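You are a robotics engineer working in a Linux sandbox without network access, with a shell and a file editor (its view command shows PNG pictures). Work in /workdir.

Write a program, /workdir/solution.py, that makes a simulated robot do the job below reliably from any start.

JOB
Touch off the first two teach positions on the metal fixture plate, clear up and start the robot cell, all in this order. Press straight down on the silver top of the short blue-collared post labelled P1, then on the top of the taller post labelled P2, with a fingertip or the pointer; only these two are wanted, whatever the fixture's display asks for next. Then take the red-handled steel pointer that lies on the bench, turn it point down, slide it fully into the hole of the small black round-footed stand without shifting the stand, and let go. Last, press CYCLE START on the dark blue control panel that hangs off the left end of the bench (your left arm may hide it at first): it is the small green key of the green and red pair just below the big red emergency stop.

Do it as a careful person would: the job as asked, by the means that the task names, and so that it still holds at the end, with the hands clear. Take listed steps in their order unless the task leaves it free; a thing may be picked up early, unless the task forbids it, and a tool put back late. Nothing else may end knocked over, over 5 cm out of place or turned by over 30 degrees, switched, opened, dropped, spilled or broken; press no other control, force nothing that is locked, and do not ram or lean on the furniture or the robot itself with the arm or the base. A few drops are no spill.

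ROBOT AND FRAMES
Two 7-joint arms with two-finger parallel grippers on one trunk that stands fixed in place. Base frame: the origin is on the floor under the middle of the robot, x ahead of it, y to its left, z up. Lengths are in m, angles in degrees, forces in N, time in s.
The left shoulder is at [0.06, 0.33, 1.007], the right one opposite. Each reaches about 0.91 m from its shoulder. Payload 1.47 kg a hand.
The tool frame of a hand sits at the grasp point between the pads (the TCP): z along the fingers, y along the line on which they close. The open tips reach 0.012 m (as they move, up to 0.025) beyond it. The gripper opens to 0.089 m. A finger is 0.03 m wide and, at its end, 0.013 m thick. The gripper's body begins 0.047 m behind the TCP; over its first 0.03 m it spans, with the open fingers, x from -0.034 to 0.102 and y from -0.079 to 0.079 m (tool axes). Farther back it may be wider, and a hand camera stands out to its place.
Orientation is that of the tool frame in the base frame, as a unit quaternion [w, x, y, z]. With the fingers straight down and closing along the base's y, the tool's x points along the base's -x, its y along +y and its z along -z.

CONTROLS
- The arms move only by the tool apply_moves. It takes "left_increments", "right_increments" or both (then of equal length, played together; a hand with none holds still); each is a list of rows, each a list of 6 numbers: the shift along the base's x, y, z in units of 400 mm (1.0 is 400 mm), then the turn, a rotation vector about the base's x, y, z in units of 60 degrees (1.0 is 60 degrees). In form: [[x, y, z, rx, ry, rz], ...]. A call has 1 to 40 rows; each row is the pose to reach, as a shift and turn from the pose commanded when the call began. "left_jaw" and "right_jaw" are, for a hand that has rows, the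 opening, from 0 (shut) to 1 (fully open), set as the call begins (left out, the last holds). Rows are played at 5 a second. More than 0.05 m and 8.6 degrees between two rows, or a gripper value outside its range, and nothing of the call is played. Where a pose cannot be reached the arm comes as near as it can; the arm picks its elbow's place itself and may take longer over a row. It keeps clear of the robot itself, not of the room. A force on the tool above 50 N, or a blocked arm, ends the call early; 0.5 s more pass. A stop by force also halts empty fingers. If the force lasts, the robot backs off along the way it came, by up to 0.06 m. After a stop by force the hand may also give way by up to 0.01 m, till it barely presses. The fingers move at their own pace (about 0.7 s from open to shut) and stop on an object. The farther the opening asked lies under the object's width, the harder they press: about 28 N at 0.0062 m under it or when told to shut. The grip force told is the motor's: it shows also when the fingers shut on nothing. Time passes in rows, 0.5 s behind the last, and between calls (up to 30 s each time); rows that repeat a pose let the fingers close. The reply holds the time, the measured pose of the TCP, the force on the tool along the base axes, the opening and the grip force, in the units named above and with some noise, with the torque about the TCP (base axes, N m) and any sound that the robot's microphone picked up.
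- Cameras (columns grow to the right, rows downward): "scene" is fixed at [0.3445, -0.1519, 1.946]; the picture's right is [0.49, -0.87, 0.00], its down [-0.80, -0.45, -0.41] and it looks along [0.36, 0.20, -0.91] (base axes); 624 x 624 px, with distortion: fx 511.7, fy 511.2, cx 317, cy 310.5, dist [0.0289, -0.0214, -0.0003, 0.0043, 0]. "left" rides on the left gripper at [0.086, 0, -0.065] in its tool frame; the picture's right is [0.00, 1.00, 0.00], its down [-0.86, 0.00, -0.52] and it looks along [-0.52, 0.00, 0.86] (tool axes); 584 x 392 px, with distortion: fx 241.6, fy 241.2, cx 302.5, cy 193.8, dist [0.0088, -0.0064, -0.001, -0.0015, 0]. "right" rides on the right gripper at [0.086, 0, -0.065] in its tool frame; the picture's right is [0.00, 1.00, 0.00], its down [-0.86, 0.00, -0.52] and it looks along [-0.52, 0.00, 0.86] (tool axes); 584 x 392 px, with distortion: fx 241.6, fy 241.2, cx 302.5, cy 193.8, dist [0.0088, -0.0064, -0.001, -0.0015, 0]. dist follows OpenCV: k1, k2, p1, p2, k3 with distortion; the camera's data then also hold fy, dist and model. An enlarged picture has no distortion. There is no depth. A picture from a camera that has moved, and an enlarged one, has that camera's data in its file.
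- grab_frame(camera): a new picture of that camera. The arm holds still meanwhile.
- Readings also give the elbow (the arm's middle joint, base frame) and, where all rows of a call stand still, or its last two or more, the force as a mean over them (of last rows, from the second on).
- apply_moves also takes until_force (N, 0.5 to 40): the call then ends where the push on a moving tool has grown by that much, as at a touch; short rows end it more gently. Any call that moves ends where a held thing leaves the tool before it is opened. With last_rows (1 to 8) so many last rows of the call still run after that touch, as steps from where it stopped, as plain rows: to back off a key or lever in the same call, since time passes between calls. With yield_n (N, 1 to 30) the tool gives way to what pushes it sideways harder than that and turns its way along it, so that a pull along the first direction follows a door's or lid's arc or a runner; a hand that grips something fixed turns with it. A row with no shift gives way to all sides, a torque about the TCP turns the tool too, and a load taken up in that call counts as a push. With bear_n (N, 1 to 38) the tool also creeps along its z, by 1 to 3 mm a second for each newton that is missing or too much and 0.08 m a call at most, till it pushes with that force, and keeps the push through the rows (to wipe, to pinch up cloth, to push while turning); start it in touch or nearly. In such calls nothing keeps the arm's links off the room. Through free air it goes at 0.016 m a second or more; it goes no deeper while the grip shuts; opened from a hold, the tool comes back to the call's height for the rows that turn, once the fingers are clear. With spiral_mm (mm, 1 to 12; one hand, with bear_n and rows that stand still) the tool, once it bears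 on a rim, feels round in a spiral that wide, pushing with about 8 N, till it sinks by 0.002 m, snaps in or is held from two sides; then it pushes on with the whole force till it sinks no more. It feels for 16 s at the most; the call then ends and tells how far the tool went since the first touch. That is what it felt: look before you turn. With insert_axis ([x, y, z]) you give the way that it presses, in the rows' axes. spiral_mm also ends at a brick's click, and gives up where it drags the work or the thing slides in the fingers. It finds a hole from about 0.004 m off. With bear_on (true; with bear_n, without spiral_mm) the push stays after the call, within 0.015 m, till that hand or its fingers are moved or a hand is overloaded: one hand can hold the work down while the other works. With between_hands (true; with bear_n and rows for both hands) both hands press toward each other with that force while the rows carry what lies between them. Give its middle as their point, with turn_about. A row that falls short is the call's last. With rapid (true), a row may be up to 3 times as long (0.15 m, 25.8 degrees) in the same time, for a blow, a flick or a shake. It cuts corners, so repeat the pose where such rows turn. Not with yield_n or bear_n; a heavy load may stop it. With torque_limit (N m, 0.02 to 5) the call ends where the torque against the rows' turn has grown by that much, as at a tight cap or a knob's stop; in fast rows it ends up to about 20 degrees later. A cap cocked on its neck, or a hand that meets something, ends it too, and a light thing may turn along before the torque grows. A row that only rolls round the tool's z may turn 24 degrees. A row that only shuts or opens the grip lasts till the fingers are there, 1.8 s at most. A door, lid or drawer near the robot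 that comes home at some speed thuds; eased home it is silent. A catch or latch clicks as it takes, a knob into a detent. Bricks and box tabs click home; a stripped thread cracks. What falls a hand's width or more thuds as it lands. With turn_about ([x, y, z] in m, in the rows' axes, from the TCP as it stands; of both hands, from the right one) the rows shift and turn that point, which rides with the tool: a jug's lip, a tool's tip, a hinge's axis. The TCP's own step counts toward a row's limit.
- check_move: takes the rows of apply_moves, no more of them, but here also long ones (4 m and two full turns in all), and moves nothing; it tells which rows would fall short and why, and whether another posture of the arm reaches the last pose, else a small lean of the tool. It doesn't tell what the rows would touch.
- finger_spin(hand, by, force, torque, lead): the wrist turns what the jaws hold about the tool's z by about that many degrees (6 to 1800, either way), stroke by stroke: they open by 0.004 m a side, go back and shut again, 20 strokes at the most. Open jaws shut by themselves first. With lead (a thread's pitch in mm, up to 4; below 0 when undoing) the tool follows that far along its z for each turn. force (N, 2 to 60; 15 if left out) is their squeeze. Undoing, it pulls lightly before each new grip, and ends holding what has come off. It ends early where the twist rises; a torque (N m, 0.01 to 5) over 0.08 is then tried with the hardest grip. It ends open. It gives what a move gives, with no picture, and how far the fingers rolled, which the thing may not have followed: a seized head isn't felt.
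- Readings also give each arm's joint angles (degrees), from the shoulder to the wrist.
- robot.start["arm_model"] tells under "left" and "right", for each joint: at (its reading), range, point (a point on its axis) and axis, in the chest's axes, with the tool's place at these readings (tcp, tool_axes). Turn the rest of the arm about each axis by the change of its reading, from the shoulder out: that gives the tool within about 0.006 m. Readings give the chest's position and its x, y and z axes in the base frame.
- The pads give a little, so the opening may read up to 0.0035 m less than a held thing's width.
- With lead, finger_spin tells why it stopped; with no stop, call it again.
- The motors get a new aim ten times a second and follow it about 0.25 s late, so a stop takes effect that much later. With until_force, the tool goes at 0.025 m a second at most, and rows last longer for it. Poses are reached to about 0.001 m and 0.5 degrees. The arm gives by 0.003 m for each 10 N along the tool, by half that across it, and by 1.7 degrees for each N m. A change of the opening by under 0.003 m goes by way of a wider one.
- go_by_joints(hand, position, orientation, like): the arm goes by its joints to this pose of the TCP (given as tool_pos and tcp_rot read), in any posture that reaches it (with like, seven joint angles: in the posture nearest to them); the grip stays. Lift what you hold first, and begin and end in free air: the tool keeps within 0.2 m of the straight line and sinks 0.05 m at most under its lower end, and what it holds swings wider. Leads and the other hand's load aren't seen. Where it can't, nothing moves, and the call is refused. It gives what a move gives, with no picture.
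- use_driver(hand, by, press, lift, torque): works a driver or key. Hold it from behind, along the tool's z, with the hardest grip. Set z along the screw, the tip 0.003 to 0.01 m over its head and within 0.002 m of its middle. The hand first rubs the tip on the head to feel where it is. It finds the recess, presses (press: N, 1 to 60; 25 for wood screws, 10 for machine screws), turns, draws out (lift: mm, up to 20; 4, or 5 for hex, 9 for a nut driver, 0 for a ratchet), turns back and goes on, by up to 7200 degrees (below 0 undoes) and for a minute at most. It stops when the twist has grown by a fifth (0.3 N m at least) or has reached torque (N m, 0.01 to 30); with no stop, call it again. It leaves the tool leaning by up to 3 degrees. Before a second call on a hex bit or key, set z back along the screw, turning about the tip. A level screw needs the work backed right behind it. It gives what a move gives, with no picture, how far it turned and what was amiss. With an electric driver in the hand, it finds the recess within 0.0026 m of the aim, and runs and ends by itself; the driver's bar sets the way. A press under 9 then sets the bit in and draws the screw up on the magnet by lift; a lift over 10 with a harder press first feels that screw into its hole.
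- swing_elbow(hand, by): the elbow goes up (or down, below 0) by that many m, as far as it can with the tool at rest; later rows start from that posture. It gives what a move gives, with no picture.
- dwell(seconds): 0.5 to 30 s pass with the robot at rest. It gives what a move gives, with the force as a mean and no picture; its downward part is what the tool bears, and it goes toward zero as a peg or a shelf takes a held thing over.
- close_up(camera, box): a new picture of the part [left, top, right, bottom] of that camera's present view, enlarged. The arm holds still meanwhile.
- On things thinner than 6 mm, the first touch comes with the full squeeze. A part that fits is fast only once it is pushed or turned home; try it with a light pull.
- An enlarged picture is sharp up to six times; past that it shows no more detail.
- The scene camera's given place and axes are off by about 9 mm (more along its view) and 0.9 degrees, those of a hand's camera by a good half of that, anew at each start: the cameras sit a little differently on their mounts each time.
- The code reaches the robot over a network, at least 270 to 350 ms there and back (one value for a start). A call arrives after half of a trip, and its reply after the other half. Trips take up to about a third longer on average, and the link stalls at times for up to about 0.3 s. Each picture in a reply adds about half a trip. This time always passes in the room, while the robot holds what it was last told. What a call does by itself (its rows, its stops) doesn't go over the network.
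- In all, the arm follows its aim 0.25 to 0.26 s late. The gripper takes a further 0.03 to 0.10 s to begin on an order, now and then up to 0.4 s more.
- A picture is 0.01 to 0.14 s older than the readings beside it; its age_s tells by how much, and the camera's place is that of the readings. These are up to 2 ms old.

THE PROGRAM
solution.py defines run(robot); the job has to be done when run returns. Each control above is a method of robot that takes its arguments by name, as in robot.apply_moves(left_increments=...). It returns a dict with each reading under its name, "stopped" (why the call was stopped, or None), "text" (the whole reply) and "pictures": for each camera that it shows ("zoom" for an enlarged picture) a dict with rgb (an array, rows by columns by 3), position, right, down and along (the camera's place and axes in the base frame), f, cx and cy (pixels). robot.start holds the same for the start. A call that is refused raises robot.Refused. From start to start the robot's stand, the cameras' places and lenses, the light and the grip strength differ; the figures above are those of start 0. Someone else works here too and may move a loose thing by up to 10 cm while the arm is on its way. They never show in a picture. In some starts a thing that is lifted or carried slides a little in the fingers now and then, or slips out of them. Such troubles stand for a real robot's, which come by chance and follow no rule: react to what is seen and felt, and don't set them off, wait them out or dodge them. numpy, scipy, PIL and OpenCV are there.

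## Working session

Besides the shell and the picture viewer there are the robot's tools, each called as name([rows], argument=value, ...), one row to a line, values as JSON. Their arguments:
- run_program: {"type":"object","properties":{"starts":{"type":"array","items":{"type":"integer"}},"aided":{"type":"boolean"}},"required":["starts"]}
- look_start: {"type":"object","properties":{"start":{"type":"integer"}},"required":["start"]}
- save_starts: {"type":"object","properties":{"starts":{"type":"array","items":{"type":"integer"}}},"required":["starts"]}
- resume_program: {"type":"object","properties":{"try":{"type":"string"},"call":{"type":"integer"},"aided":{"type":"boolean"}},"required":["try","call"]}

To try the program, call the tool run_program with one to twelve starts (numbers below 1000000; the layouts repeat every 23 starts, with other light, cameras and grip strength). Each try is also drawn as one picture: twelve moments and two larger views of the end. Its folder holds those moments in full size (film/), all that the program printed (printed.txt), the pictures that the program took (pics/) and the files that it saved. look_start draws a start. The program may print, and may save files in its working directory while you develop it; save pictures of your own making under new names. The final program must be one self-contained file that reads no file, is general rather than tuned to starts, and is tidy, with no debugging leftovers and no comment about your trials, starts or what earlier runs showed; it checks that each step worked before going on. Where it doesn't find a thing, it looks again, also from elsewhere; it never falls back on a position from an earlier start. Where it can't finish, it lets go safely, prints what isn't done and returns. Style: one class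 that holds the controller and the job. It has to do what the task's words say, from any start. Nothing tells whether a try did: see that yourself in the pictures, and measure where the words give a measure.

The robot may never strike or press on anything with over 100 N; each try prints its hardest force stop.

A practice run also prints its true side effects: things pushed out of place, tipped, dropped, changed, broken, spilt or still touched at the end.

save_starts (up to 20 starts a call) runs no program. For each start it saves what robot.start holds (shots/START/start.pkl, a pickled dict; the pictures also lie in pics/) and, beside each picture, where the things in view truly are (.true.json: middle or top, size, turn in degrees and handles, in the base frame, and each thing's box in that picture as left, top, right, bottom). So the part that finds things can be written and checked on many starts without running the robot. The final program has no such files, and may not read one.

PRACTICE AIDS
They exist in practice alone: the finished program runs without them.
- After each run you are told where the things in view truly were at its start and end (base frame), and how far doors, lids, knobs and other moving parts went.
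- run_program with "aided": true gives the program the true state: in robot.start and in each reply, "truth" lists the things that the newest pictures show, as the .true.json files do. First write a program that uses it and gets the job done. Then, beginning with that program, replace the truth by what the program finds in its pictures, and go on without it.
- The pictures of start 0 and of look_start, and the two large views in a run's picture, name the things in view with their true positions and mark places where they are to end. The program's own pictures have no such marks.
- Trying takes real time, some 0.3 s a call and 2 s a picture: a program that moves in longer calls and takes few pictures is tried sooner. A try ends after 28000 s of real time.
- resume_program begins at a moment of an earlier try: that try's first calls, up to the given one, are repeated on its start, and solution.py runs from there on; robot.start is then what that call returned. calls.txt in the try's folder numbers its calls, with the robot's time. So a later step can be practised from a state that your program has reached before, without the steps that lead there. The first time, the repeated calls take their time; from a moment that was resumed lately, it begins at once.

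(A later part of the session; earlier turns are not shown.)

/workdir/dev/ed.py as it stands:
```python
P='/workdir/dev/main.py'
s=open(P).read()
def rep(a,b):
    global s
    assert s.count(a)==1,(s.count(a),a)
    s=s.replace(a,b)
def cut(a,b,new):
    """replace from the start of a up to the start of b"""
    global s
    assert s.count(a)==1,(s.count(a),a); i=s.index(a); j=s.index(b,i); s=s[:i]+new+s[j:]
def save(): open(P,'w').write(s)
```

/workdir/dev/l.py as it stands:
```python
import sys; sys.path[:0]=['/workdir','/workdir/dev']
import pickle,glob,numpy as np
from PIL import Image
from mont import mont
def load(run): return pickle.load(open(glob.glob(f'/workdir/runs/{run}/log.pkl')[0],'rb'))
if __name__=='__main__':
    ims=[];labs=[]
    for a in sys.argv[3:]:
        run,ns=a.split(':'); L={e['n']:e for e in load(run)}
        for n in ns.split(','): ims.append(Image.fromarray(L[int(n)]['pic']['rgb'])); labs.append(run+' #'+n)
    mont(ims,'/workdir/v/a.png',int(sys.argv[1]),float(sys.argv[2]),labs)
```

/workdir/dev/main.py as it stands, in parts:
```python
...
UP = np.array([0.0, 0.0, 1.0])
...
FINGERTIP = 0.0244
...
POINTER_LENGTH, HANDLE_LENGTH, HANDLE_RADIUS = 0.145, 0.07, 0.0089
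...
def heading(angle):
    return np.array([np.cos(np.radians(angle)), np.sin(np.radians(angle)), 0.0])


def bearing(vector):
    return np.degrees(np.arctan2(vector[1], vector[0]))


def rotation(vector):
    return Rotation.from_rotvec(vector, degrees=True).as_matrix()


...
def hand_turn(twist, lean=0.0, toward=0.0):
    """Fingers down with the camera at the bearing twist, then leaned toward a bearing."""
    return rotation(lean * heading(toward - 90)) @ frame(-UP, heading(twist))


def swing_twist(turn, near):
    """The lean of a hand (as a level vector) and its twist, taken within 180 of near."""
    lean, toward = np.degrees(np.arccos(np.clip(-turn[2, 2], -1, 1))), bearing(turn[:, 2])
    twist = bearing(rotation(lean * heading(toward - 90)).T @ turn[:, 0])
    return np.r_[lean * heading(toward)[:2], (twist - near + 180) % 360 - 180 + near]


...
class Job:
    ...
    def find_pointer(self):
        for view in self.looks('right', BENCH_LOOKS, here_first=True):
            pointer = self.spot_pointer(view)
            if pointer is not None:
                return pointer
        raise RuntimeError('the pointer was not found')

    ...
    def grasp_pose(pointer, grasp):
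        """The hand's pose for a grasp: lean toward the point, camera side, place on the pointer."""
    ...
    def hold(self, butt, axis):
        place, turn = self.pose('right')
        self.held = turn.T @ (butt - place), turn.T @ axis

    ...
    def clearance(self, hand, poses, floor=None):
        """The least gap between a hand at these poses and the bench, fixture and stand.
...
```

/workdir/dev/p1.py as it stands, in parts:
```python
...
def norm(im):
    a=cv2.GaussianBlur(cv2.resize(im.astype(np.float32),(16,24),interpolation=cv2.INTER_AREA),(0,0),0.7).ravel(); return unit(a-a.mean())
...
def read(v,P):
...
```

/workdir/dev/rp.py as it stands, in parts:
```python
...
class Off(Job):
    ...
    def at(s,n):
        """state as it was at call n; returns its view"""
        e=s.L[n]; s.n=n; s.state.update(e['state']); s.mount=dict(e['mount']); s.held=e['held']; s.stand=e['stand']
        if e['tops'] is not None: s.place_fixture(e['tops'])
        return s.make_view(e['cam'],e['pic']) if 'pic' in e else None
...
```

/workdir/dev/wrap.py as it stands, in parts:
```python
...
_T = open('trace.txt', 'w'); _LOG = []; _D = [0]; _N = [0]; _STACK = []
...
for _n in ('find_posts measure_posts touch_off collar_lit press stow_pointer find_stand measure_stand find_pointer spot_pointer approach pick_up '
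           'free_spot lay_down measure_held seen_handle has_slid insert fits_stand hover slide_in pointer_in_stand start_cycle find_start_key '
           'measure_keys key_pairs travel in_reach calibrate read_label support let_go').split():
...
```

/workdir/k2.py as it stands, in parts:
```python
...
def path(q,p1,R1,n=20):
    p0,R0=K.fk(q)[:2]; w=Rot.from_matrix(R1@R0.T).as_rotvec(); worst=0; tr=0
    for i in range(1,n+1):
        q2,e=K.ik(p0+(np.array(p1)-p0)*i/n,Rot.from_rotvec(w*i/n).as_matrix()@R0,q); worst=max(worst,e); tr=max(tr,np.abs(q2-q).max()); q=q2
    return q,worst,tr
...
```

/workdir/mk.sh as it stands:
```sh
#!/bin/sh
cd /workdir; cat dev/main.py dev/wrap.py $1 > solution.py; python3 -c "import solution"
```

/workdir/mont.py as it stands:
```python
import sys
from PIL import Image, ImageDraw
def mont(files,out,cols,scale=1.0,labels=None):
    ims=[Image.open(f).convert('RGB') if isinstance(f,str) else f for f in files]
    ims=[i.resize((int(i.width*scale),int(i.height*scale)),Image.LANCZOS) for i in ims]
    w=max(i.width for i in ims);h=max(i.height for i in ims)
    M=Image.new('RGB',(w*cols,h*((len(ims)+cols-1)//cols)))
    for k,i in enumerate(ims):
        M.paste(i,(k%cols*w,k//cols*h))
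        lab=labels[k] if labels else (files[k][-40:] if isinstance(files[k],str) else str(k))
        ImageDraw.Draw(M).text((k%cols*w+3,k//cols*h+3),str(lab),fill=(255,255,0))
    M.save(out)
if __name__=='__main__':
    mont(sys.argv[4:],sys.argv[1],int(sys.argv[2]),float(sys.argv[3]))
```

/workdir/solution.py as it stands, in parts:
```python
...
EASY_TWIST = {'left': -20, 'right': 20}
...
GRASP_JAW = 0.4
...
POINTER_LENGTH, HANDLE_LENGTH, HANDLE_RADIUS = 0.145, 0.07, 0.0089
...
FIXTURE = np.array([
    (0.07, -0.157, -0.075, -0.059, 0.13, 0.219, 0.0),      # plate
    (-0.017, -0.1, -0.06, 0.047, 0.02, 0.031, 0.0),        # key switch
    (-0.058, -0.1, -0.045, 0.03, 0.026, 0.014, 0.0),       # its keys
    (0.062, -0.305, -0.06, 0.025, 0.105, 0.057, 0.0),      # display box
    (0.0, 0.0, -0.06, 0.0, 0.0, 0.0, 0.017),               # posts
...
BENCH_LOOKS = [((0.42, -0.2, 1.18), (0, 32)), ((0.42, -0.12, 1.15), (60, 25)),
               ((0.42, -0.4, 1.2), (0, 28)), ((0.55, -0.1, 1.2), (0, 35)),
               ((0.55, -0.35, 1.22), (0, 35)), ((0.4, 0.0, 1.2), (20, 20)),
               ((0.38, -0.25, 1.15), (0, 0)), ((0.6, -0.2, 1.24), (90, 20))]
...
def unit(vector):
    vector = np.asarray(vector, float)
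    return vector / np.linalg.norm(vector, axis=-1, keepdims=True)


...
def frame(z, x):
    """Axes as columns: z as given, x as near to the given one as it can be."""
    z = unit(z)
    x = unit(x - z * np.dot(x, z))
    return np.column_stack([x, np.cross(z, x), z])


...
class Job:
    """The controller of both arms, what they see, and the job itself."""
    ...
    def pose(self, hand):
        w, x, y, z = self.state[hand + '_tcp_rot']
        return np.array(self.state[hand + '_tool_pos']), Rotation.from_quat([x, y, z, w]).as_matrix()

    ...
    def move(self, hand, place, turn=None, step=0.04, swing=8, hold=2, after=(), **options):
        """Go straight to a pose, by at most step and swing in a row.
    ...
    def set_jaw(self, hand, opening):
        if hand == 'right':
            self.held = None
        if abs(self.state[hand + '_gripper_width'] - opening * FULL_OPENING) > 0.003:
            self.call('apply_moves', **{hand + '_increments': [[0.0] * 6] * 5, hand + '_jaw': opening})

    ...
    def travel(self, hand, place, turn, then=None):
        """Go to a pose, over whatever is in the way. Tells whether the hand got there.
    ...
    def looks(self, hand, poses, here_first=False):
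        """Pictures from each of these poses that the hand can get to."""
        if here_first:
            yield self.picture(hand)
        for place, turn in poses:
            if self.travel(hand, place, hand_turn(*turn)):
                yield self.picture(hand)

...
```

View /workdir/v/a.png

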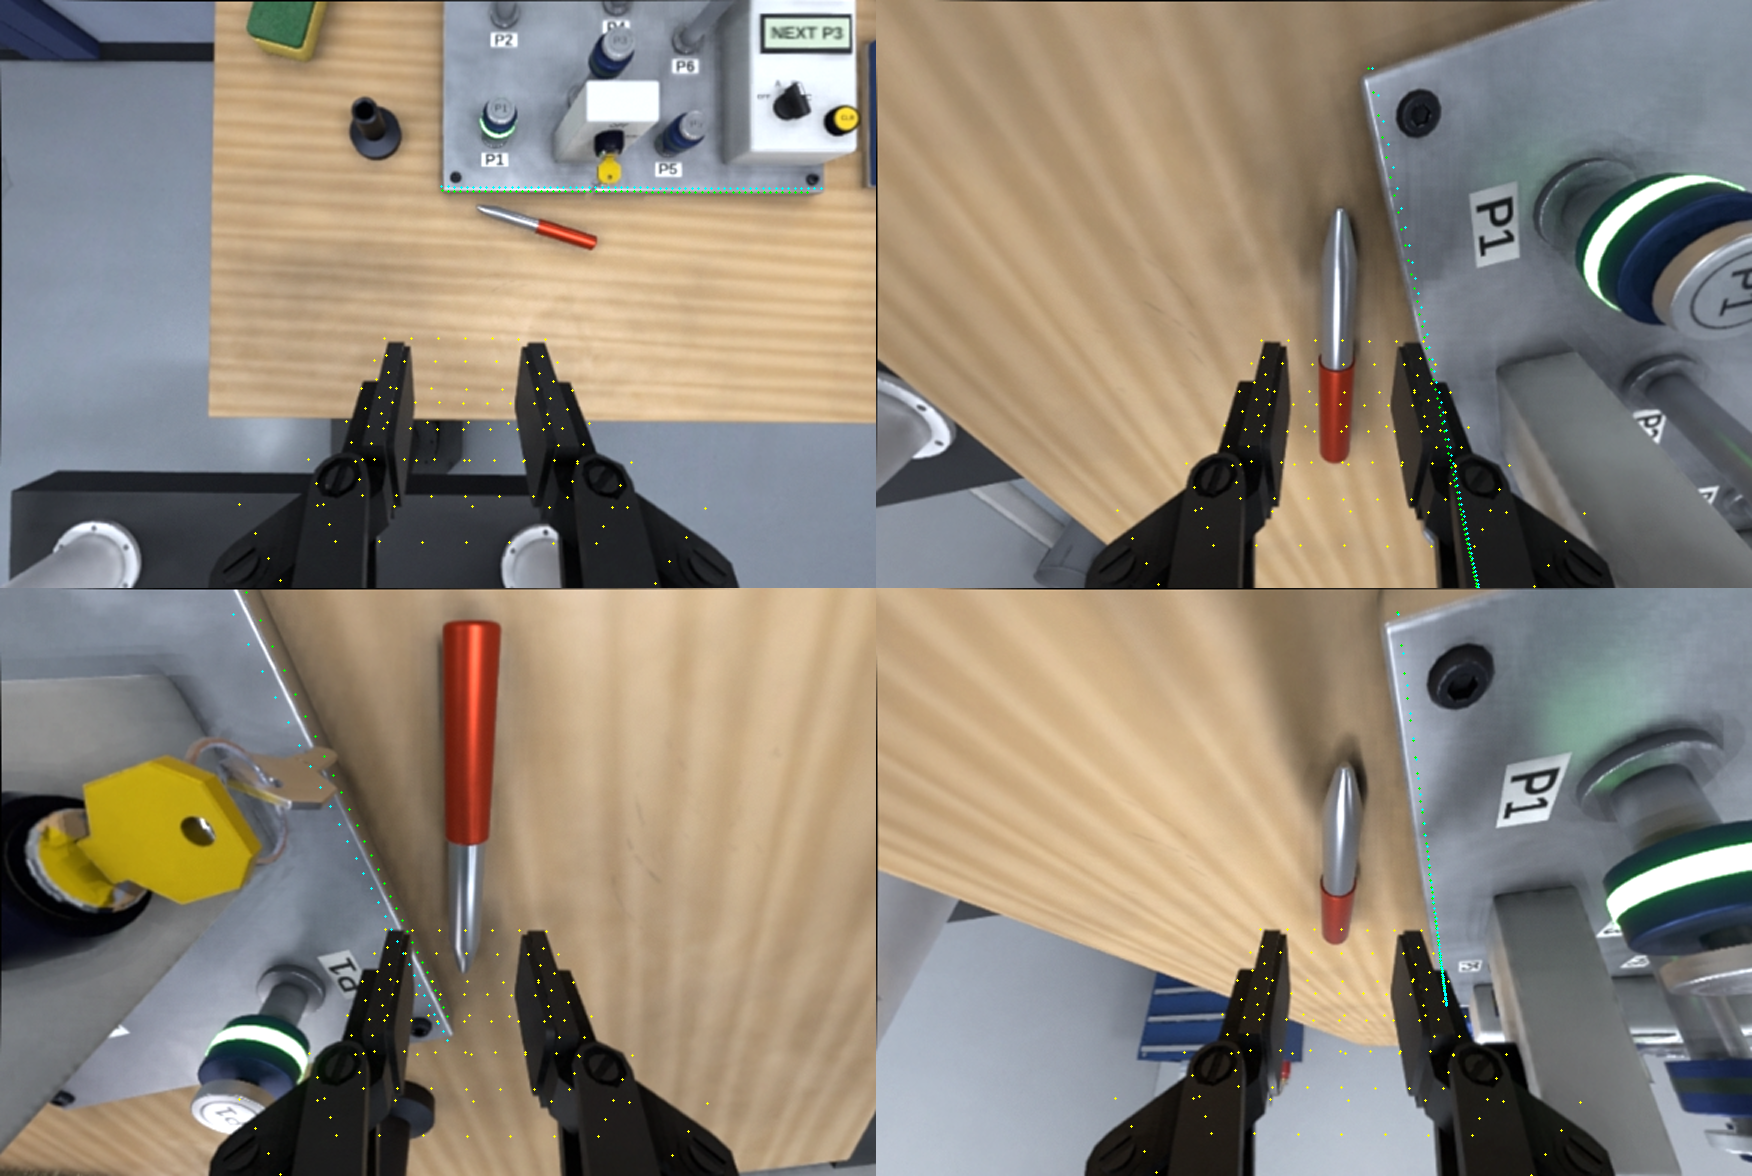

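```bash
cd /workdir && cp dev/main.py dev/main_v2.py && cat > /tmp/e.py <<'E'
import sys; sys.path[:0]=['dev']
from ed import rep,cut,save
rep("""    (-0.015, -0.016, 0.016, 0.012, 0.057),
    (0.024, -0.015, 0.015, 0.008, 0.053),""","""    (-0.015, -0.016, 0.016, 0.014, 0.059),
    (0.024, -0.015, 0.015, 0.013, 0.058),""")
rep("""FINGER_HALF_WIDTH = 0.015
""","""FINGER_HALF_WIDTH, FINGER_THICKNESS = 0.015, 0.013
""")
save()
E
python3 /tmp/e.py; cat > dev/mc.py <<'E'
import sys; sys.path[:0]=['/workdir/dev']
from rp import *
from functools import lru_cache
J=Off('023_start262'); J.at(59); J.held=None
_hp=J.hand_points; C={}
def hp(h):
    w=J.state['right_gripper_width']
    if w not in C: C[w]=_hp(h)
    return C[w]
J.hand_points=hp
def ok(turn): return abs(swing_twist(turn,20)[2]-20)<150
def grasp_room(ptr,jaw):
    J.state['right_gripper_width']=jaw*.089; best=0
    for g in product((0,15,-15,30,-30,45,-45),(1,-1),(0.055,0.04,0.085,0.025,0.1,0.115,0.012)):
        p,t=J.grasp_pose(ptr,g)
        if ok(t): best=max(best,J.clearance('right',[(p+r*UP,t) for r in(0,.015,.03,.05,.08)],ptr[0][2]-.004))
        if best>0.008: break
    return best
def roll_room(ptr):
    J.state['right_gripper_width']=0; butt,axis=ptr; way=np.cross(UP,axis); way*=-np.sign(way[0]); best=(0,None)
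    for yaw,lean,along in product((0,25,-25,180,155,205),(0,20,-20,40,-40),(0.035,0.01,0.06)):
        t=hand_turn(bearing(way)+yaw)@rotation((lean,0,0)); e=np.array([0,-np.sign(t[2,1])*.013*bool(lean),FINGERTIP])
        p=butt+along*axis+HANDLE_RADIUS*UP-t@e
        if ok(t): best=max(best,(J.clearance('right',[(p+r*UP,t) for r in(0,.015,.03,.05,.08)],ptr[0][2]+.0089),(yaw,lean,along)),key=lambda x:x[0])
    return best
if __name__=='__main__':
    rng=np.random.default_rng(0); R=[]; N=0
    while N<600:
        c=np.array([0.48,-0.242,J.bench+.0089])+rng.uniform(.05,.1)*heading(rng.uniform(0,360)); a=heading(90+rng.uniform(-40,40))
        pts=c+np.linspace(-.0725,.0725,20)[:,None]*a
        if ((pts[:,0]>0.585-.009)&(pts[:,1]<-0.17)).any() or np.linalg.norm(pts[:,:2]-(.65,-.1),axis=1).min()<.04: continue
        N+=1
        if c[0]<0.49: continue
        ptr=(c-.0725*a,a); g=grasp_room(ptr,.4)
        if g<0.004: R.append((g,grasp_room(ptr,.3),roll_room(ptr)[0]))
    R=np.array(R); print(N,len(R),(R[:,1]<.004).sum(),(R[:,2]<.004).sum(),((R[:,1]<.004)&(R[:,2]<.004)).sum())
    for gap in(0.0,0.012,0.024,0.036):
        for s in(1,-1):
            row=[]
            for y in np.arange(-.18,-.52,-.03):
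                a=heading(90*s); ptr=(np.array([0.585-.009-gap,y,J.bench+.0089])-.0725*a,a)
                row.append('%2.0f/%2.0f/%2.0f'%(1e3*min(grasp_room(ptr,.4),.009),1e3*min(grasp_room(ptr,.3),.009),1e3*roll_room(ptr)[0]))
            print(gap,s,' '.join(row))
E
time python3 dev/mc.py
```

```text
600 7 4 1 0
0.0 1  9/ 9/40  0/ 0/32  0/ 0/29  0/ 0/12  0/ 0/ 0  0/ 0/12  0/ 0/18  0/ 0/15  0/ 0/12  0/ 0/ 9  0/ 0/ 6  0/ 0/ 5
0.0 -1  9/ 9/45  9/ 9/47  0/ 0/45  0/ 0/36  0/ 0/31  0/ 0/21  0/ 0/ 5  0/ 0/ 0  0/ 0/12  0/ 0/15  0/ 0/18  0/ 0/11
0.012 1  9/ 9/47  0/ 0/36  0/ 0/32  0/ 0/18  0/ 0/ 0  0/ 0/14  0/ 0/27  0/ 0/25  0/ 0/23  0/ 0/18  0/ 0/17  0/ 0/17
0.012 -1  9/ 9/48  9/ 9/47  0/ 0/47  0/ 0/43  0/ 0/34  0/ 0/23  0/ 0/ 6  0/ 0/ 2  0/ 0/22  0/ 0/22  0/ 0/23  0/ 0/21
0.024 1  9/ 9/48  4/ 6/43  2/ 6/37  2/ 6/20  2/ 6/ 0  2/ 6/18  2/ 7/33  2/ 7/36  2/ 7/34  2/ 7/29  2/ 7/29  2/ 2/29
0.024 -1  9/ 9/50  9/ 9/50  2/ 6/49  2/ 6/47  2/ 6/39  2/ 6/27  2/ 7/ 9  2/ 7/ 5  2/ 7/32  2/ 7/33  2/ 7/33  2/ 2/32
0.036 1  9/ 9/52  9/ 9/47  9/ 9/41  9/ 9/23  9/ 9/ 7  9/ 9/24  9/ 9/44  9/ 9/44  9/ 9/45  9/ 9/40  9/ 9/40  3/ 3/40
0.036 -1  9/ 9/58  9/ 9/58  9/ 9/53  9/ 9/51  9/ 9/45  9/ 9/31  9/ 9/17  9/ 9/10  9/ 9/37  9/ 9/44  9/ 9/44  8/ 8/43
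real	1m29.886s
user	1m29.705s
sys	0m0.212s
```

```bash
cd /workdir && cat > /tmp/e.py <<'E'
import sys; sys.path[:0]=['dev']
from ed import rep,cut,save
cut("""    def approach(self, pointer):""","""            planned, pointer = pointer, self.spot_pointer""",'''    def headroom(self, place, turn, floor):
        """The least gap around the right hand as it comes down to a pose that suits its wrist."""
        if abs(swing_twist(turn, EASY_TWIST['right'])[2] - EASY_TWIST['right']) > 150:
            return 0.0
        poses = [(place + rise * UP, turn) for rise in (0, 0.015, 0.03, 0.05, 0.08)]
        return self.clearance('right', poses, floor)

    def approach(self, pointer):
        """Go above the best grasp that has room, if any. Those that suit the stand come first."""
        others = list(product((0, 15, -15, 30, -30, 45, -45), (1, -1),
                              (0.055, 0.04, 0.085, 0.025, 0.1, 0.115)))
        floor = pointer[0][2] + 0.5 * POINTER_LENGTH * pointer[1][2] - 0.004
        failed = [grasp for grasp, butt in self.misses if np.linalg.norm(butt - pointer[0]) < 0.008]
        room = {grasp: self.headroom(*self.grasp_pose(pointer, grasp), floor)
                for grasp in DIRECT_GRASPS + others if grasp not in failed}
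        order = sorted(room, key=lambda g: (g not in DIRECT_GRASPS or room[g] < 0.007,
                                            -round(min(room[g], 0.01), 3)))
        for grasp in [grasp for grasp in order if room[grasp] > 0.003 * (1 + len(failed))][:30]:
            place, turn = self.grasp_pose(pointer, grasp)
            if self.travel('right', place + 0.05 * UP, turn, then=place):
                return grasp
        return None

    def roll_clear(self, pointer):
        """Roll the pointer a little away from the fixture, under the edge of a fingertip."""
        butt, axis = pointer
        way = unit(np.cross(UP, axis))
        way *= np.sign(way @ (butt - self.tops[0] - self.fixture @ FIXTURE[0, :3]))
        self.set_jaw('right', 0)
        options = []
        for along, lean, yaw in product((0.035, 0.012, 0.058, 0.105), (20, -20, 40, -40),
                                        (0, 180, 25, -25, 155, 205)):
            turn = hand_turn(bearing(way) + yaw) @ rotation((lean, 0, 0))
            edge = turn @ (0, -np.sign(turn[2, 1]) * FINGER_THICKNESS, FINGERTIP)
            top = butt + along * axis + HANDLE_RADIUS * UP
            floor = top[2] if along < HANDLE_LENGTH else top[2] - 0.004
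            options.append((self.headroom(top - edge, turn, floor), top - edge, turn))
        for room, place, turn in sorted(options, key=lambda option: -min(option[0], 0.015))[:30]:
            if room > 0.001 and self.travel('right', place + 0.05 * UP, turn, then=place):
                break
        else:
            raise RuntimeError('the hand has no room to take the pointer')
        self.move('right', place + 0.03 * UP, turn, step=0.01)
        self.move('right', place - 0.007 * UP, turn, step=0.0015, until_force=3)
        if abs(self.pose('right')[0][2] - place[2]) < 0.005:
            self.move('right', self.pose('right')[0] + 0.022 * way, turn, step=0.0015, hold=4,
                      bear_n=4, insert_axis=[0, 0, -1])
        self.move('right', self.pose('right')[0] + 0.06 * UP, turn, step=0.004)

    def pick_up(self, pointer):
        """Take the pointer and lift it. Tells whether the grasp suits the insertion."""
        for _ in range(4):
            grasp = self.approach(pointer)
            if grasp is None:
                self.roll_clear(pointer)
                return False
''')
rep("""step=0.012)
        return direct
""","""step=0.012)
        return grasp in DIRECT_GRASPS
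""")
rep("""EASY_REACH = np.array([0.47, -0.2])
""","""EASY_REACH = np.array([0.47, -0.2])

# Grasps from which the pointer can go straight into the stand, as grasp_pose takes them.
DIRECT_GRASPS = list(product((40, 30, 50), (1,), (0.038, 0.05, 0.028)))
""")
rep("for _ in range(16):","for _ in range(20):")
save()
E
python3 /tmp/e.py; sed -i "s/'free_spot lay_down/'roll_clear free_spot lay_down/" dev/wrap.py; cat > dev/t_roll.py <<'E'

# ---- injection (development only): put the pointer against the plate, then let the program recover
_insert=Job.insert; _init=Job.__init__; _todo=[]
def _i(self,robot): _init(self,robot); _todo[:]=CASES
Job.__init__=_i
def _ins(self):
    if not _todo: return _insert(self)
    dy,az,gap=_todo.pop(0); butt,axis=self.held
    spot=self.tops[0]+np.array([-0.135,dy,0]); spot[2]=self.bench
    turn=frame(heading(az),-UP)@frame(axis,np.array([0.,0,1])).T; place=spot+HANDLE_RADIUS*UP-turn@(butt+.0725*axis)
    if not self.travel('right',place+0.04*UP,turn,then=place):
        _T.write('INJECT failed\n'); return
    self.move('right',place-0.006*UP,turn,step=0.003,until_force=3); self.set_jaw('right',GRASP_JAW); self.move('right',place+0.08*UP)
    self.set_jaw('right',0); t=hand_turn(90,40,0)
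    a=spot+(-0.04,0,0.004+0.012*.64)-FINGERTIP*t[:,2]
    self.travel('right',a+0.05*UP,t); self.move('right',a,t,step=.004,until_force=3)
    b=a+(0.04+0.075-gap-0.018-0.012,0,0); self.move('right',b,t,step=.001,until_force=3)
    self.move('right',self.pose('right')[0]+(-0.04,0,0.01),t); next(self.looks('right',BENCH_LOOKS))
    _T.write(f'INJECT placed {dy} {az} {gap}\n')
Job.insert=_ins
E
(echo "CASES=[(0.0,90,0.0),(-0.13,90,0.0),(-0.07,90,0.012)]"; cat dev/t_roll.py) > /tmp/inj.py; ./mk.sh /tmp/inj.py; sed -i 's/for _ in range(20):/for _ in range(40):/' solution.py; cat dev/sm.py
```

```text
"""compact summary of traced runs"""
import sys,glob,re,pickle,numpy as np
for d in sorted(glob.glob(f'/workdir/runs/{sys.argv[1]}*')):
    T=open(d+'/trace.txt').read().split('\n'); out=[]
    for l in T:
        t=l.strip()
        if t.startswith('=approach'): out.append('A'+t[10:].replace('True','T').replace('False','F'))
        elif t.startswith('INJECT'): out.append('\n   '+re.sub(r'(\.\d\d)\d+',r'\1',t[7:]).replace(' ',''))
        elif t.startswith('let_go'): out.append('LETGO')
        elif t.startswith('=pick_up'): out.append('pick'+t[9])
        elif t.startswith('lay_down'): out.append('LAY')
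        elif t.startswith('=measure_held'): out.append('mh'+t[14])
        elif t.startswith('=measure_stand') and t[15]=='F': out.append('msF')
        elif t.startswith('=hover'): out.append('hov'+t[7])
        elif t.startswith('=slide_in'): out.append('in'+t[10])
        elif t.startswith('=fits_stand F'): out.append('fitsF')
        elif t.startswith('=pointer_in_stand'): out.append('ST'+t[18])
        elif t.startswith('=press'): out.append('pr'+t[7])
        elif t.startswith('=collar_lit F'): out.append('DARK')
        elif t.startswith('=calibrate') : pass
        elif '<left the tool>' in t: out.append('LOST'+t.split()[0])
        elif '<thud>' in t: out.append('THUD'+t.split()[0])
        if 'STOP' in t and 'changed by' not in t: out.append('STOP'+t.split()[0])
    L=pickle.load(open(d+'/log.pkl','rb'))
    F=max(np.linalg.norm(e['state'][h+'_contact_force']) for e in L for h in('left','right'))
    print(d.split('/')[-1],len(L),'F%.0f'%F,' '.join(out),'|',open(d+'/printed.txt').read()[:5])
```

run_program(starts=[22], aided=true)

```text
start 22: the program ran to its end; ended at 392 s after 241 calls; force stops 0; side effects: none; picture: runs/024_start22/film.png
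truly, at the start (base frame, m): touch pad one middle [0.595, -0.24, 0.921], slid to -0.0 (shut 0.0, open 0.005); touch pad two middle [0.735, -0.25, 1.021], slid to -0.0 (shut 0.0, open 0.005); teach pointer middle [0.43, -0.243, 0.859], turned 0.0 degrees; pointer stand top [0.6, -0.1, 0.854], turned -90.0 degrees; cycle start key middle [0.83, 0.274, 1.118], slid to -0.0 (shut 0.0, open 0.002); fixture key middle [0.537, -0.34, 0.941], turned -3.0 degrees; fixture key switch middle [0.551, -0.34, 0.941], turned to 90.0 degrees (shut 0.0, open 90.0); plain spare fixture key middle [0.521, -0.339, 0.909], turned to 0.0 degrees (shut 0.0, open 80.0)
truly, at the end (base frame, m): touch pad one middle [0.595, -0.24, 0.921], slid to -0.0 (shut 0.0, open 0.005); touch pad two middle [0.735, -0.25, 1.021], slid to -0.0 (shut 0.0, open 0.005); teach pointer middle [0.598, -0.099, 0.926], turned 12.0 degrees; pointer stand top [0.6, -0.1, 0.854], turned -90.0 degrees; cycle start key middle [0.83, 0.274, 1.118], slid to -0.0 (shut 0.0, open 0.002); setup key ring middle [0.834, 0.372, 1.089], turned to 0.0 degrees (shut 0.0, open 360.0); black spare setup key middle [0.834, 0.372, 1.07], turned to -0.0 degrees (shut 0.0, open 80.0); control emergency stop middle [0.795, 0.27, 1.192], slid to 0.0 (shut 0.0, open 0.006); setup key middle [0.849, 0.365, 1.1], turned -116.0 degrees; cycle stop key middle [0.818, 0.249, 1.118], slid to -0.0 (shut 0.0, open 0.002); setup key switch middle [0.861, 0.359, 1.1], turned to -0.0 degrees (shut 0.0, open 90.0); alarm off button middle [0.838, 0.299, 1.04], slid to -0.0 (shut 0.0, open 0.004); count zero key middle [0.858, 0.331, 1.15], slid to -0.0 (shut 0.0, open 0.002); lower out button middle [0.853, 0.33, 1.04], slid to -0.0 (shut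 0.0, open 0.004); feed stop key middle [0.87, 0.356, 1.15], slid to -0.0 (shut 0.0, open 0.002); reset key middle [0.855, 0.325, 1.195], slid to -0.0 (shut 0.0, open 0.002)
truly, parts that move: touch pad one slides from 0 (shut) to 5 (open) mm: -0 at the start, -0 to 5 on the way, -0 at the end; touch pad two slides from 0 (shut) to 5 (open) mm: -0 at the start, -0 to 5 on the way, -0 at the end; cycle start key slides from 0 (shut) to 2 (open) mm: -0 at the start, -0 to 1.6 on the way, -0 at the end; fixture key switch turns from 0 (shut) to 90 (open) degrees: 90 at the start, 90 to 90 on the way, 90 at the end; plain spare fixture key turns from 0 (shut) to 80 (open) degrees: 0 at the start, 0 to 2.9 on the way, 2.9 at the end; control emergency stop slides from 0 (shut) to 6 (open) mm: 0 at the start, 0 to 0 on the way, 0 at the end; cycle stop key slides from 0 (shut) to 2 (open) mm: -0 at the start, -0 to -0 on the way, -0 at the end; del key slides from 0 (shut) to 2 (open) mm: -0 at the start, -0 to -0 on the way, -0 at the end
Done: P1 and P2 touched off, pointer in its stand, CYCLE START pressed.
calls 202 t 391.4
```

```bash
cd /workdir && sed -i "s/        elif t.startswith('lay_down')/        elif t.startswith('roll_clear'): out.append('ROLL')\n        elif t.startswith('=find_pointer') and len(sys.argv)>2: out.append('@'+re.sub(r'(\\\\.\\\\d\\\\d\\\\d)\\\\d+',r'\\\\1',t[14:]).replace(' ',''))\n&/" dev/sm.py; python3 dev/sm.py 024 v; grep -v "support\|in_reach True\|^ *stand \|=travel True\|close_up" runs/024_start22/trace.txt | grep -A12 "roll_clear" | cut -c1-130 | head -48
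```

```text
024_start22 202 F5 prT prT @([0.431,-0.314,0.857],[-0.002,1.0,0.0]) A(40,1,0.038) pickT 
   placed0.0900.0 @([0.466,-0.312,0.857],[0.004,1.0,-0.0]) A(0,1,0.055) pickF LAY @([0.397,-0.271,0.857],[0.173,0.984,0.0]) A(40,1,0.038) pickT 
   placed-0.13900.0 @([0.465,-0.442,0.857],[-0.003,1.0,0.0]) A(40,1,0.038) pickT 
   placed-0.07900.01 @([0.465,-0.381,0.857],[0.004,1.0,0.0]) A(50,1,0.028) pickT mhT mhT hovT inT STT prT | Done:
```

```bash
cd /workdir && python3 - <<'E'
import pickle
L=pickle.load(open('runs/024_start22/log.pkl','rb')); last=None
for e in L:
    for t in e['state'].get('truth',[]) or []:
        if t['name']=='plain spare fixture key':
            v={k:t[k] for k in t if k not in('name','box','size')}
            if str(v)[:60]!=last: print(e['n'],e['stack'],str(v)[:200]); last=str(v)[:60]
E
grep -n -B9 "INJECT placed" runs/024_start22/trace.txt | grep "#\|INJ" | cut -c1-150
cat > dev/t_roll.py <<'E'

# ---- injection (development only): put the pointer against the plate, then let the program recover
import textwrap as _tw
_src=_tw.dedent('    def roll_clear'+SRC.split('    def roll_clear')[1].split('    def pick_up')[0]).replace('way *= np.sign','way *= -np.sign').replace('0.022 * way','stroke * way').replace('(self, pointer)','(self, pointer, stroke)')
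_ns={}; exec(_src,globals(),_ns)
_insert=Job.insert; _init=Job.__init__; _todo=[]
def _i(self,robot): _init(self,robot); _todo[:]=CASES
Job.__init__=_i
def _ins(self):
    if not _todo: return _insert(self)
    dy,az,gap=_todo.pop(0); butt,axis=self.held
    turn=frame(heading(az),-UP)@frame(axis,np.array([0.,0,1])).T
    for dx in np.arange(-0.095,-0.17,-0.005):
        spot=self.tops[0]+np.array([dx,dy,0]); spot[2]=self.bench; place=spot+HANDLE_RADIUS*UP-turn@(butt+.0725*axis)
        h=self.held; self.held=None; r=self.headroom(place,turn,self.bench+.002); self.held=h
        if r>0.012: break
    if not self.travel('right',place+0.04*UP,turn,then=place):
        _T.write('INJECT failed\n'); return
    self.move('right',place-0.006*UP,turn,step=0.003,until_force=3); self.set_jaw('right',GRASP_JAW); self.move('right',place+0.08*UP)
    for _ in range(6):
        p=self.find_pointer(); g=self.tops[0][0]-0.069-max(p[0][0],p[0][0]+.13*p[1][0])-gap
        if g<0.003: break
        _ns['roll_clear'](self,p,min(0.022,2*g))
    next(self.looks('right',BENCH_LOOKS)); _T.write(f'INJECT placed {dy} {az} {gap}\n')
Job.insert=_ins
E
cat > rinj.sh <<'E'
#!/bin/sh
cd /workdir; (echo "CASES=$1"; python3 -c "s=open('dev/main.py').read(); print('SRC='+repr(s[s.index('    def roll_clear'):s.index('    def hold(')]))"; cat dev/t_roll.py) > /tmp/inj.py; ./mk.sh /tmp/inj.py; sed -i 's/for _ in range(20):/for _ in range(40):/' solution.py
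E
chmod +x rinj.sh; ./rinj.sh "[(0.0,90,0.0),(-0.15,90,0.0)]"
```

```text
1 [] {'centre': [0.521, -0.339, 0.909], 'moves': 'turns', 'axis': [0.0, -1.0, -0.02], 'pivot': [0.521, -0.34, 0.919], 'now': 0.0, 'shut_open': [0.0, 80.0]}
73 ['stow_pointer'] {'centre': [0.522, -0.339, 0.909], 'moves': 'turns', 'axis': [0.0, -1.0, -0.02], 'pivot': [0.521, -0.34, 0.919], 'now': 2.9, 'shut_open': [0.0, 80.0]}
154- #68 t134 apply_moves r [0.4392, -0.2416, 0.8794] F[-1.0, -1.3, 2.0] w0.0 el1.30 j7 14 STOP stopped in row 18 (right hand): the force on the tool 
155- #69 t136 apply_moves r [0.4004, -0.2426, 0.8905] F[-0.1, 0.2, 0.0] w0.0 el1.28 j7 -2
158-  #70 t138 apply_moves r [0.4089, -0.2205, 1.0353] F[-0.3, -0.8, 0.1] w0.0 el1.24 j7 1
159-  #71 t141 apply_moves r [0.4197, -0.2026, 1.1765] F[-0.5, -0.1, -0.3] w0.0 el1.27 j7 32
160-  #72 t142 apply_moves r [0.4198, -0.1983, 1.1808] F[-0.6, -0.1, -0.3] w0.0 el1.27 j7 33
162- #73 t142 grab_frame TRUE [0.466, -0.24, 0.859] 0.0
163:INJECT placed 0.0 90 0.0
244- #109 t216 apply_moves r [0.4044, -0.3702, 0.8792] F[0.1, -0.5, 0.1] w0.0 el1.29 j7 -74
245- #110 t220 apply_moves r [0.4375, -0.37, 0.8801] F[-0.6, -0.7, 1.8] w0.0 el1.30 j7 -73 STOP stopped in row 16 (right hand): the force on the tool 
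246- #111 t221 apply_moves r [0.3978, -0.3708, 0.8889] F[-0.2, -0.7, -0.4] w0.0 el1.28 j7 -74
249-  #112 t224 apply_moves r [0.4102, -0.287, 1.0328] F[0.1, 0.5, -0.1] w0.0 el1.23 j7 -26
250-  #113 t226 apply_moves r [0.4182, -0.1999, 1.1821] F[-0.1, -0.8, -0.3] w0.0 el1.26 j7 18
252- #114 t226 grab_frame TRUE [0.464, -0.371, 0.859] 0.0
253:INJECT placed -0.13 90 0.0
297- #135 t272 apply_moves r [0.4354, -0.31, 0.8784] F[0.2, 0.1, 0.6] w0.0 el1.30 j7 -75 STOP stopped in row 18 (right hand): the force on the tool ch
298- #136 t274 apply_moves r [0.3938, -0.3125, 0.8891] F[-0.1, 0.2, -0.1] w0.0 el1.28 j7 -52
301-  #137 t276 apply_moves r [0.4054, -0.2529, 1.0334] F[-0.7, 0.5, -0.2] w0.0 el1.23 j7 -17
302-  #138 t279 apply_moves r [0.4232, -0.2007, 1.1826] F[0.2, 0.6, 0.5] w0.0 el1.26 j7 21
303-  #139 t280 apply_moves r [0.4202, -0.2005, 1.1796] F[0.1, -0.2, -0.2] w0.0 el1.26 j7 21
305- #140 t280 grab_frame TRUE [0.464, -0.31, 0.859] 0.0
306:INJECT placed -0.07 90 0.012
```

run_program(starts=[22], aided=true)

```text
start 22: the program ran to its end; ended at 661 s after 346 calls; force stops 0; side effects: none; picture: runs/025_start22/film.png
truly, at the start (base frame, m): touch pad one middle [0.595, -0.24, 0.921], slid to -0.0 (shut 0.0, open 0.005); touch pad two middle [0.735, -0.25, 1.021], slid to -0.0 (shut 0.0, open 0.005); teach pointer middle [0.43, -0.243, 0.859], turned 0.0 degrees; pointer stand top [0.6, -0.1, 0.854], turned -90.0 degrees; cycle start key middle [0.83, 0.274, 1.118], slid to -0.0 (shut 0.0, open 0.002); fixture key middle [0.537, -0.34, 0.941], turned -3.0 degrees; fixture key switch middle [0.551, -0.34, 0.941], turned to 90.0 degrees (shut 0.0, open 90.0); plain spare fixture key middle [0.521, -0.339, 0.909], turned to 0.0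 degrees (shut 0.0, open 80.0)
truly, at the end (base frame, m): touch pad one middle [0.595, -0.24, 0.921], slid to -0.0 (shut 0.0, open 0.005); touch pad two middle [0.735, -0.25, 1.021], slid to -0.0 (shut 0.0, open 0.005); teach pointer middle [0.599, -0.104, 0.926], turned 159.0 degrees; pointer stand top [0.6, -0.1, 0.854], turned -90.0 degrees; cycle start key middle [0.83, 0.274, 1.118], slid to -0.0 (shut 0.0, open 0.002); control emergency stop middle [0.795, 0.27, 1.192], slid to 0.0 (shut 0.0, open 0.006); setup key ring middle [0.834, 0.372, 1.089], turned to 0.0 degrees (shut 0.0, open 360.0); black spare setup key middle [0.834, 0.372, 1.07], turned to -0.0 degrees (shut 0.0, open 80.0); setup key middle [0.849, 0.365, 1.1], turned -116.0 degrees; cycle stop key middle [0.818, 0.249, 1.118], slid to -0.0 (shut 0.0, open 0.002); alarm off button middle [0.838, 0.299, 1.04], slid to -0.0 (shut 0.0, open 0.004); setup key switch middle [0.861, 0.359, 1.1], turned to -0.0 degrees (shut 0.0, open 90.0); count zero key middle [0.858, 0.331, 1.15], slid to -0.0 (shut 0.0, open 0.002); lower out button middle [0.853, 0.33, 1.04], slid to -0.0 (shut 0.0, open 0.004); reset key middle [0.855, 0.325, 1.195], slid to -0.0 (shut 0.0, open 0.002); feed stop key middle [0.87, 0.356, 1.15], slid to -0.0 (shut 0.0, open 0.002)
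truly, parts that move: touch pad one slides from 0 (shut) to 5 (open) mm: -0 at the start, -0 to 5 on the way, -0 at the end; touch pad two slides from 0 (shut) to 5 (open) mm: -0 at the start, -0 to 5 on the way, -0 at the end; cycle start key slides from 0 (shut) to 2 (open) mm: -0 at the start, -0 to 1.6 on the way, -0 at the end; fixture key switch turns from 0 (shut) to 90 (open) degrees: 90 at the start, 90 to 90 on the way, 90 at the end; plain spare fixture key turns from 0 (shut) to 80 (open) degrees: 0 at the start, 0 to 0 on the way, 0 at the end; control emergency stop slides from 0 (shut) to 6 (open) mm: 0 at the start, 0 to 0 on the way, 0 at the end; cycle stop key slides from 0 (shut) to 2 (open) mm: -0 at the start, -0 to -0 on the way, -0 at the end; del key slides from 0 (shut) to 2 (open) mm: -0 at the start, -0 to -0 on the way, -0 at the end
Done: P1 and P2 touched off, pointer in its stand, CYCLE START pressed.
calls 297 t 661.0
```

```bash
cd /workdir && python3 dev/sm.py 025 v;  grep -v "support\|in_reach True\|^ *stand \|=travel True\|close_up" runs/025_start22/trace.txt | grep -A11 "  roll_clear" | grep "#\|roll" | cut -c1-110 | head -24
```

```text
025_start22 297 F7 prT prT @([0.431,-0.314,0.857],[-0.002,1.0,0.0]) A(40,1,0.038) pickT @([0.429,-0.313,0.857],[-0.000,1.0,-0.0]) @([0.441,-0.311,0.857],[0.000,1.0,-0.0]) @([0.452,-0.311,0.857],[0.000,1.0,0.0]) @([0.463,-0.311,0.857],[0.000,1.0,-0.0]) @([0.475,-0.310,0.857],[-0.000,1.0,0.0]) @([0.486,-0.310,0.857],[-0.000,1.0,-0.0]) 
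   placed0.0900.0 @([0.498,-0.311,0.857],[-0.002,1.0,0.0]) A(0,1,0.115) pickF LAY @([0.407,-0.270,0.857],[0.179,0.983,-0.0]) A(40,1,0.038) pickT @([0.470,-0.459,0.857],[-0.005,1.0,0.0]) @([0.480,-0.46,0.857],[-0.004,1.0,0.0]) @([0.492,-0.460,0.857],[-0.004,1.0,0.0]) @([0.503,-0.459,0.857],[-0.005,1.0,-0.0]) @([0.515,-0.458,0.857],[-0.004,1.0,0.0]) @([0.521,-0.458,0.857],[-0.002,1.0,0.0]) 
   placed-0.15900.0 @([0.522,-0.458,0.857],[-0.0,1.0,0.0]) ROLL pickF @([0.510,-0.458,0.857],[-0.002,1.0,-0.0]) ROLL pickF @([0.499,-0.459,0.857],[-0.001,1.0,0.0]) A(0,-1,0.04) pickF LAY @([0.416,-0.252,0.857],[0.174,0.984,-0.0]) A(40,1,0.038) pickT mhT mhT hovT inT STT prT | Done:
  roll_clear ([0.5223, -0.4582, 0.8576],[-0.0, 1.0, 0.0])
   #197 t455 apply_moves r [0.4196, -0.1998, 1.1794] F[0.2, 0.5, 1.1] w0.0 el1.26 j7 41
    #198 t458 apply_moves r [0.4558, -0.2733, 1.1024] F[0.0, -0.2, -0.3] w0.0 el1.24 j7 -16
    #199 t460 apply_moves r [0.4877, -0.3474, 1.0232] F[0.0, -0.7, -0.3] w0.0 el1.19 j7 -72
    #200 t463 apply_moves r [0.5251, -0.4191, 0.9431] F[-0.2, -0.2, 0.6] w0.0 el1.11 j7 -130
   #201 t465 apply_moves r [0.5225, -0.4195, 0.924] F[-0.9, -0.1, 0.1] w0.0 el1.11 j7 -131
   #202 t470 apply_moves r [0.5254, -0.4203, 0.8931] F[-0.3, -0.3, 0.8] w0.0 el1.10 j7 -131 STOP stopped in ro
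   #203 t475 apply_moves r [0.5034, -0.4205, 0.8931] F[0.3, 0.2, 4.0] w0.0 el1.10 j7 -131
   #204 t479 apply_moves r [0.5018, -0.4208, 0.9513] F[0.2, 0.4, -0.1] w0.0 el1.12 j7 -131
 #205 t481 apply_moves r [0.5017, -0.4207, 0.9512] F[-0.1, -0.2, -0.4] w0.0359 el1.12 j7 -131
  roll_clear ([0.5108, -0.4588, 0.8576],[-0.002, 1.0, -0.0])
   #208 t485 apply_moves r [0.5017, -0.4207, 0.9512] F[-0.2, 0.4, -1.0] w0.0 el1.12 j7 -131
    #209 t487 apply_moves r [0.5134, -0.4203, 0.9425] F[-0.4, -0.3, 0.7] w0.0 el1.12 j7 -132
   #210 t489 apply_moves r [0.5118, -0.4204, 0.9251] F[0.2, -0.2, -0.2] w0.0 el1.11 j7 -131
   #211 t494 apply_moves r [0.513, -0.4188, 0.893] F[-0.1, 0.0, 0.5] w0.0 el1.10 j7 -131 STOP stopped in row 2
   #212 t499 apply_moves r [0.491, -0.4191, 0.8931] F[-0.5, 1.2, 4.4] w0.0 el1.10 j7 -131
   #213 t504 apply_moves r [0.4912, -0.4191, 0.9496] F[-0.5, 0.4, 0.2] w0.0 el1.12 j7 -131
 #214 t506 apply_moves r [0.4912, -0.419, 0.9496] F[-0.3, -0.2, 0.0] w0.0361 el1.12 j7 -131
  #215 t506 grab_frame TRUE [0.499, -0.387, 0.859] 180.0
```

```bash
cd /workdir && ./mk.sh
```

```text
(no output)
```

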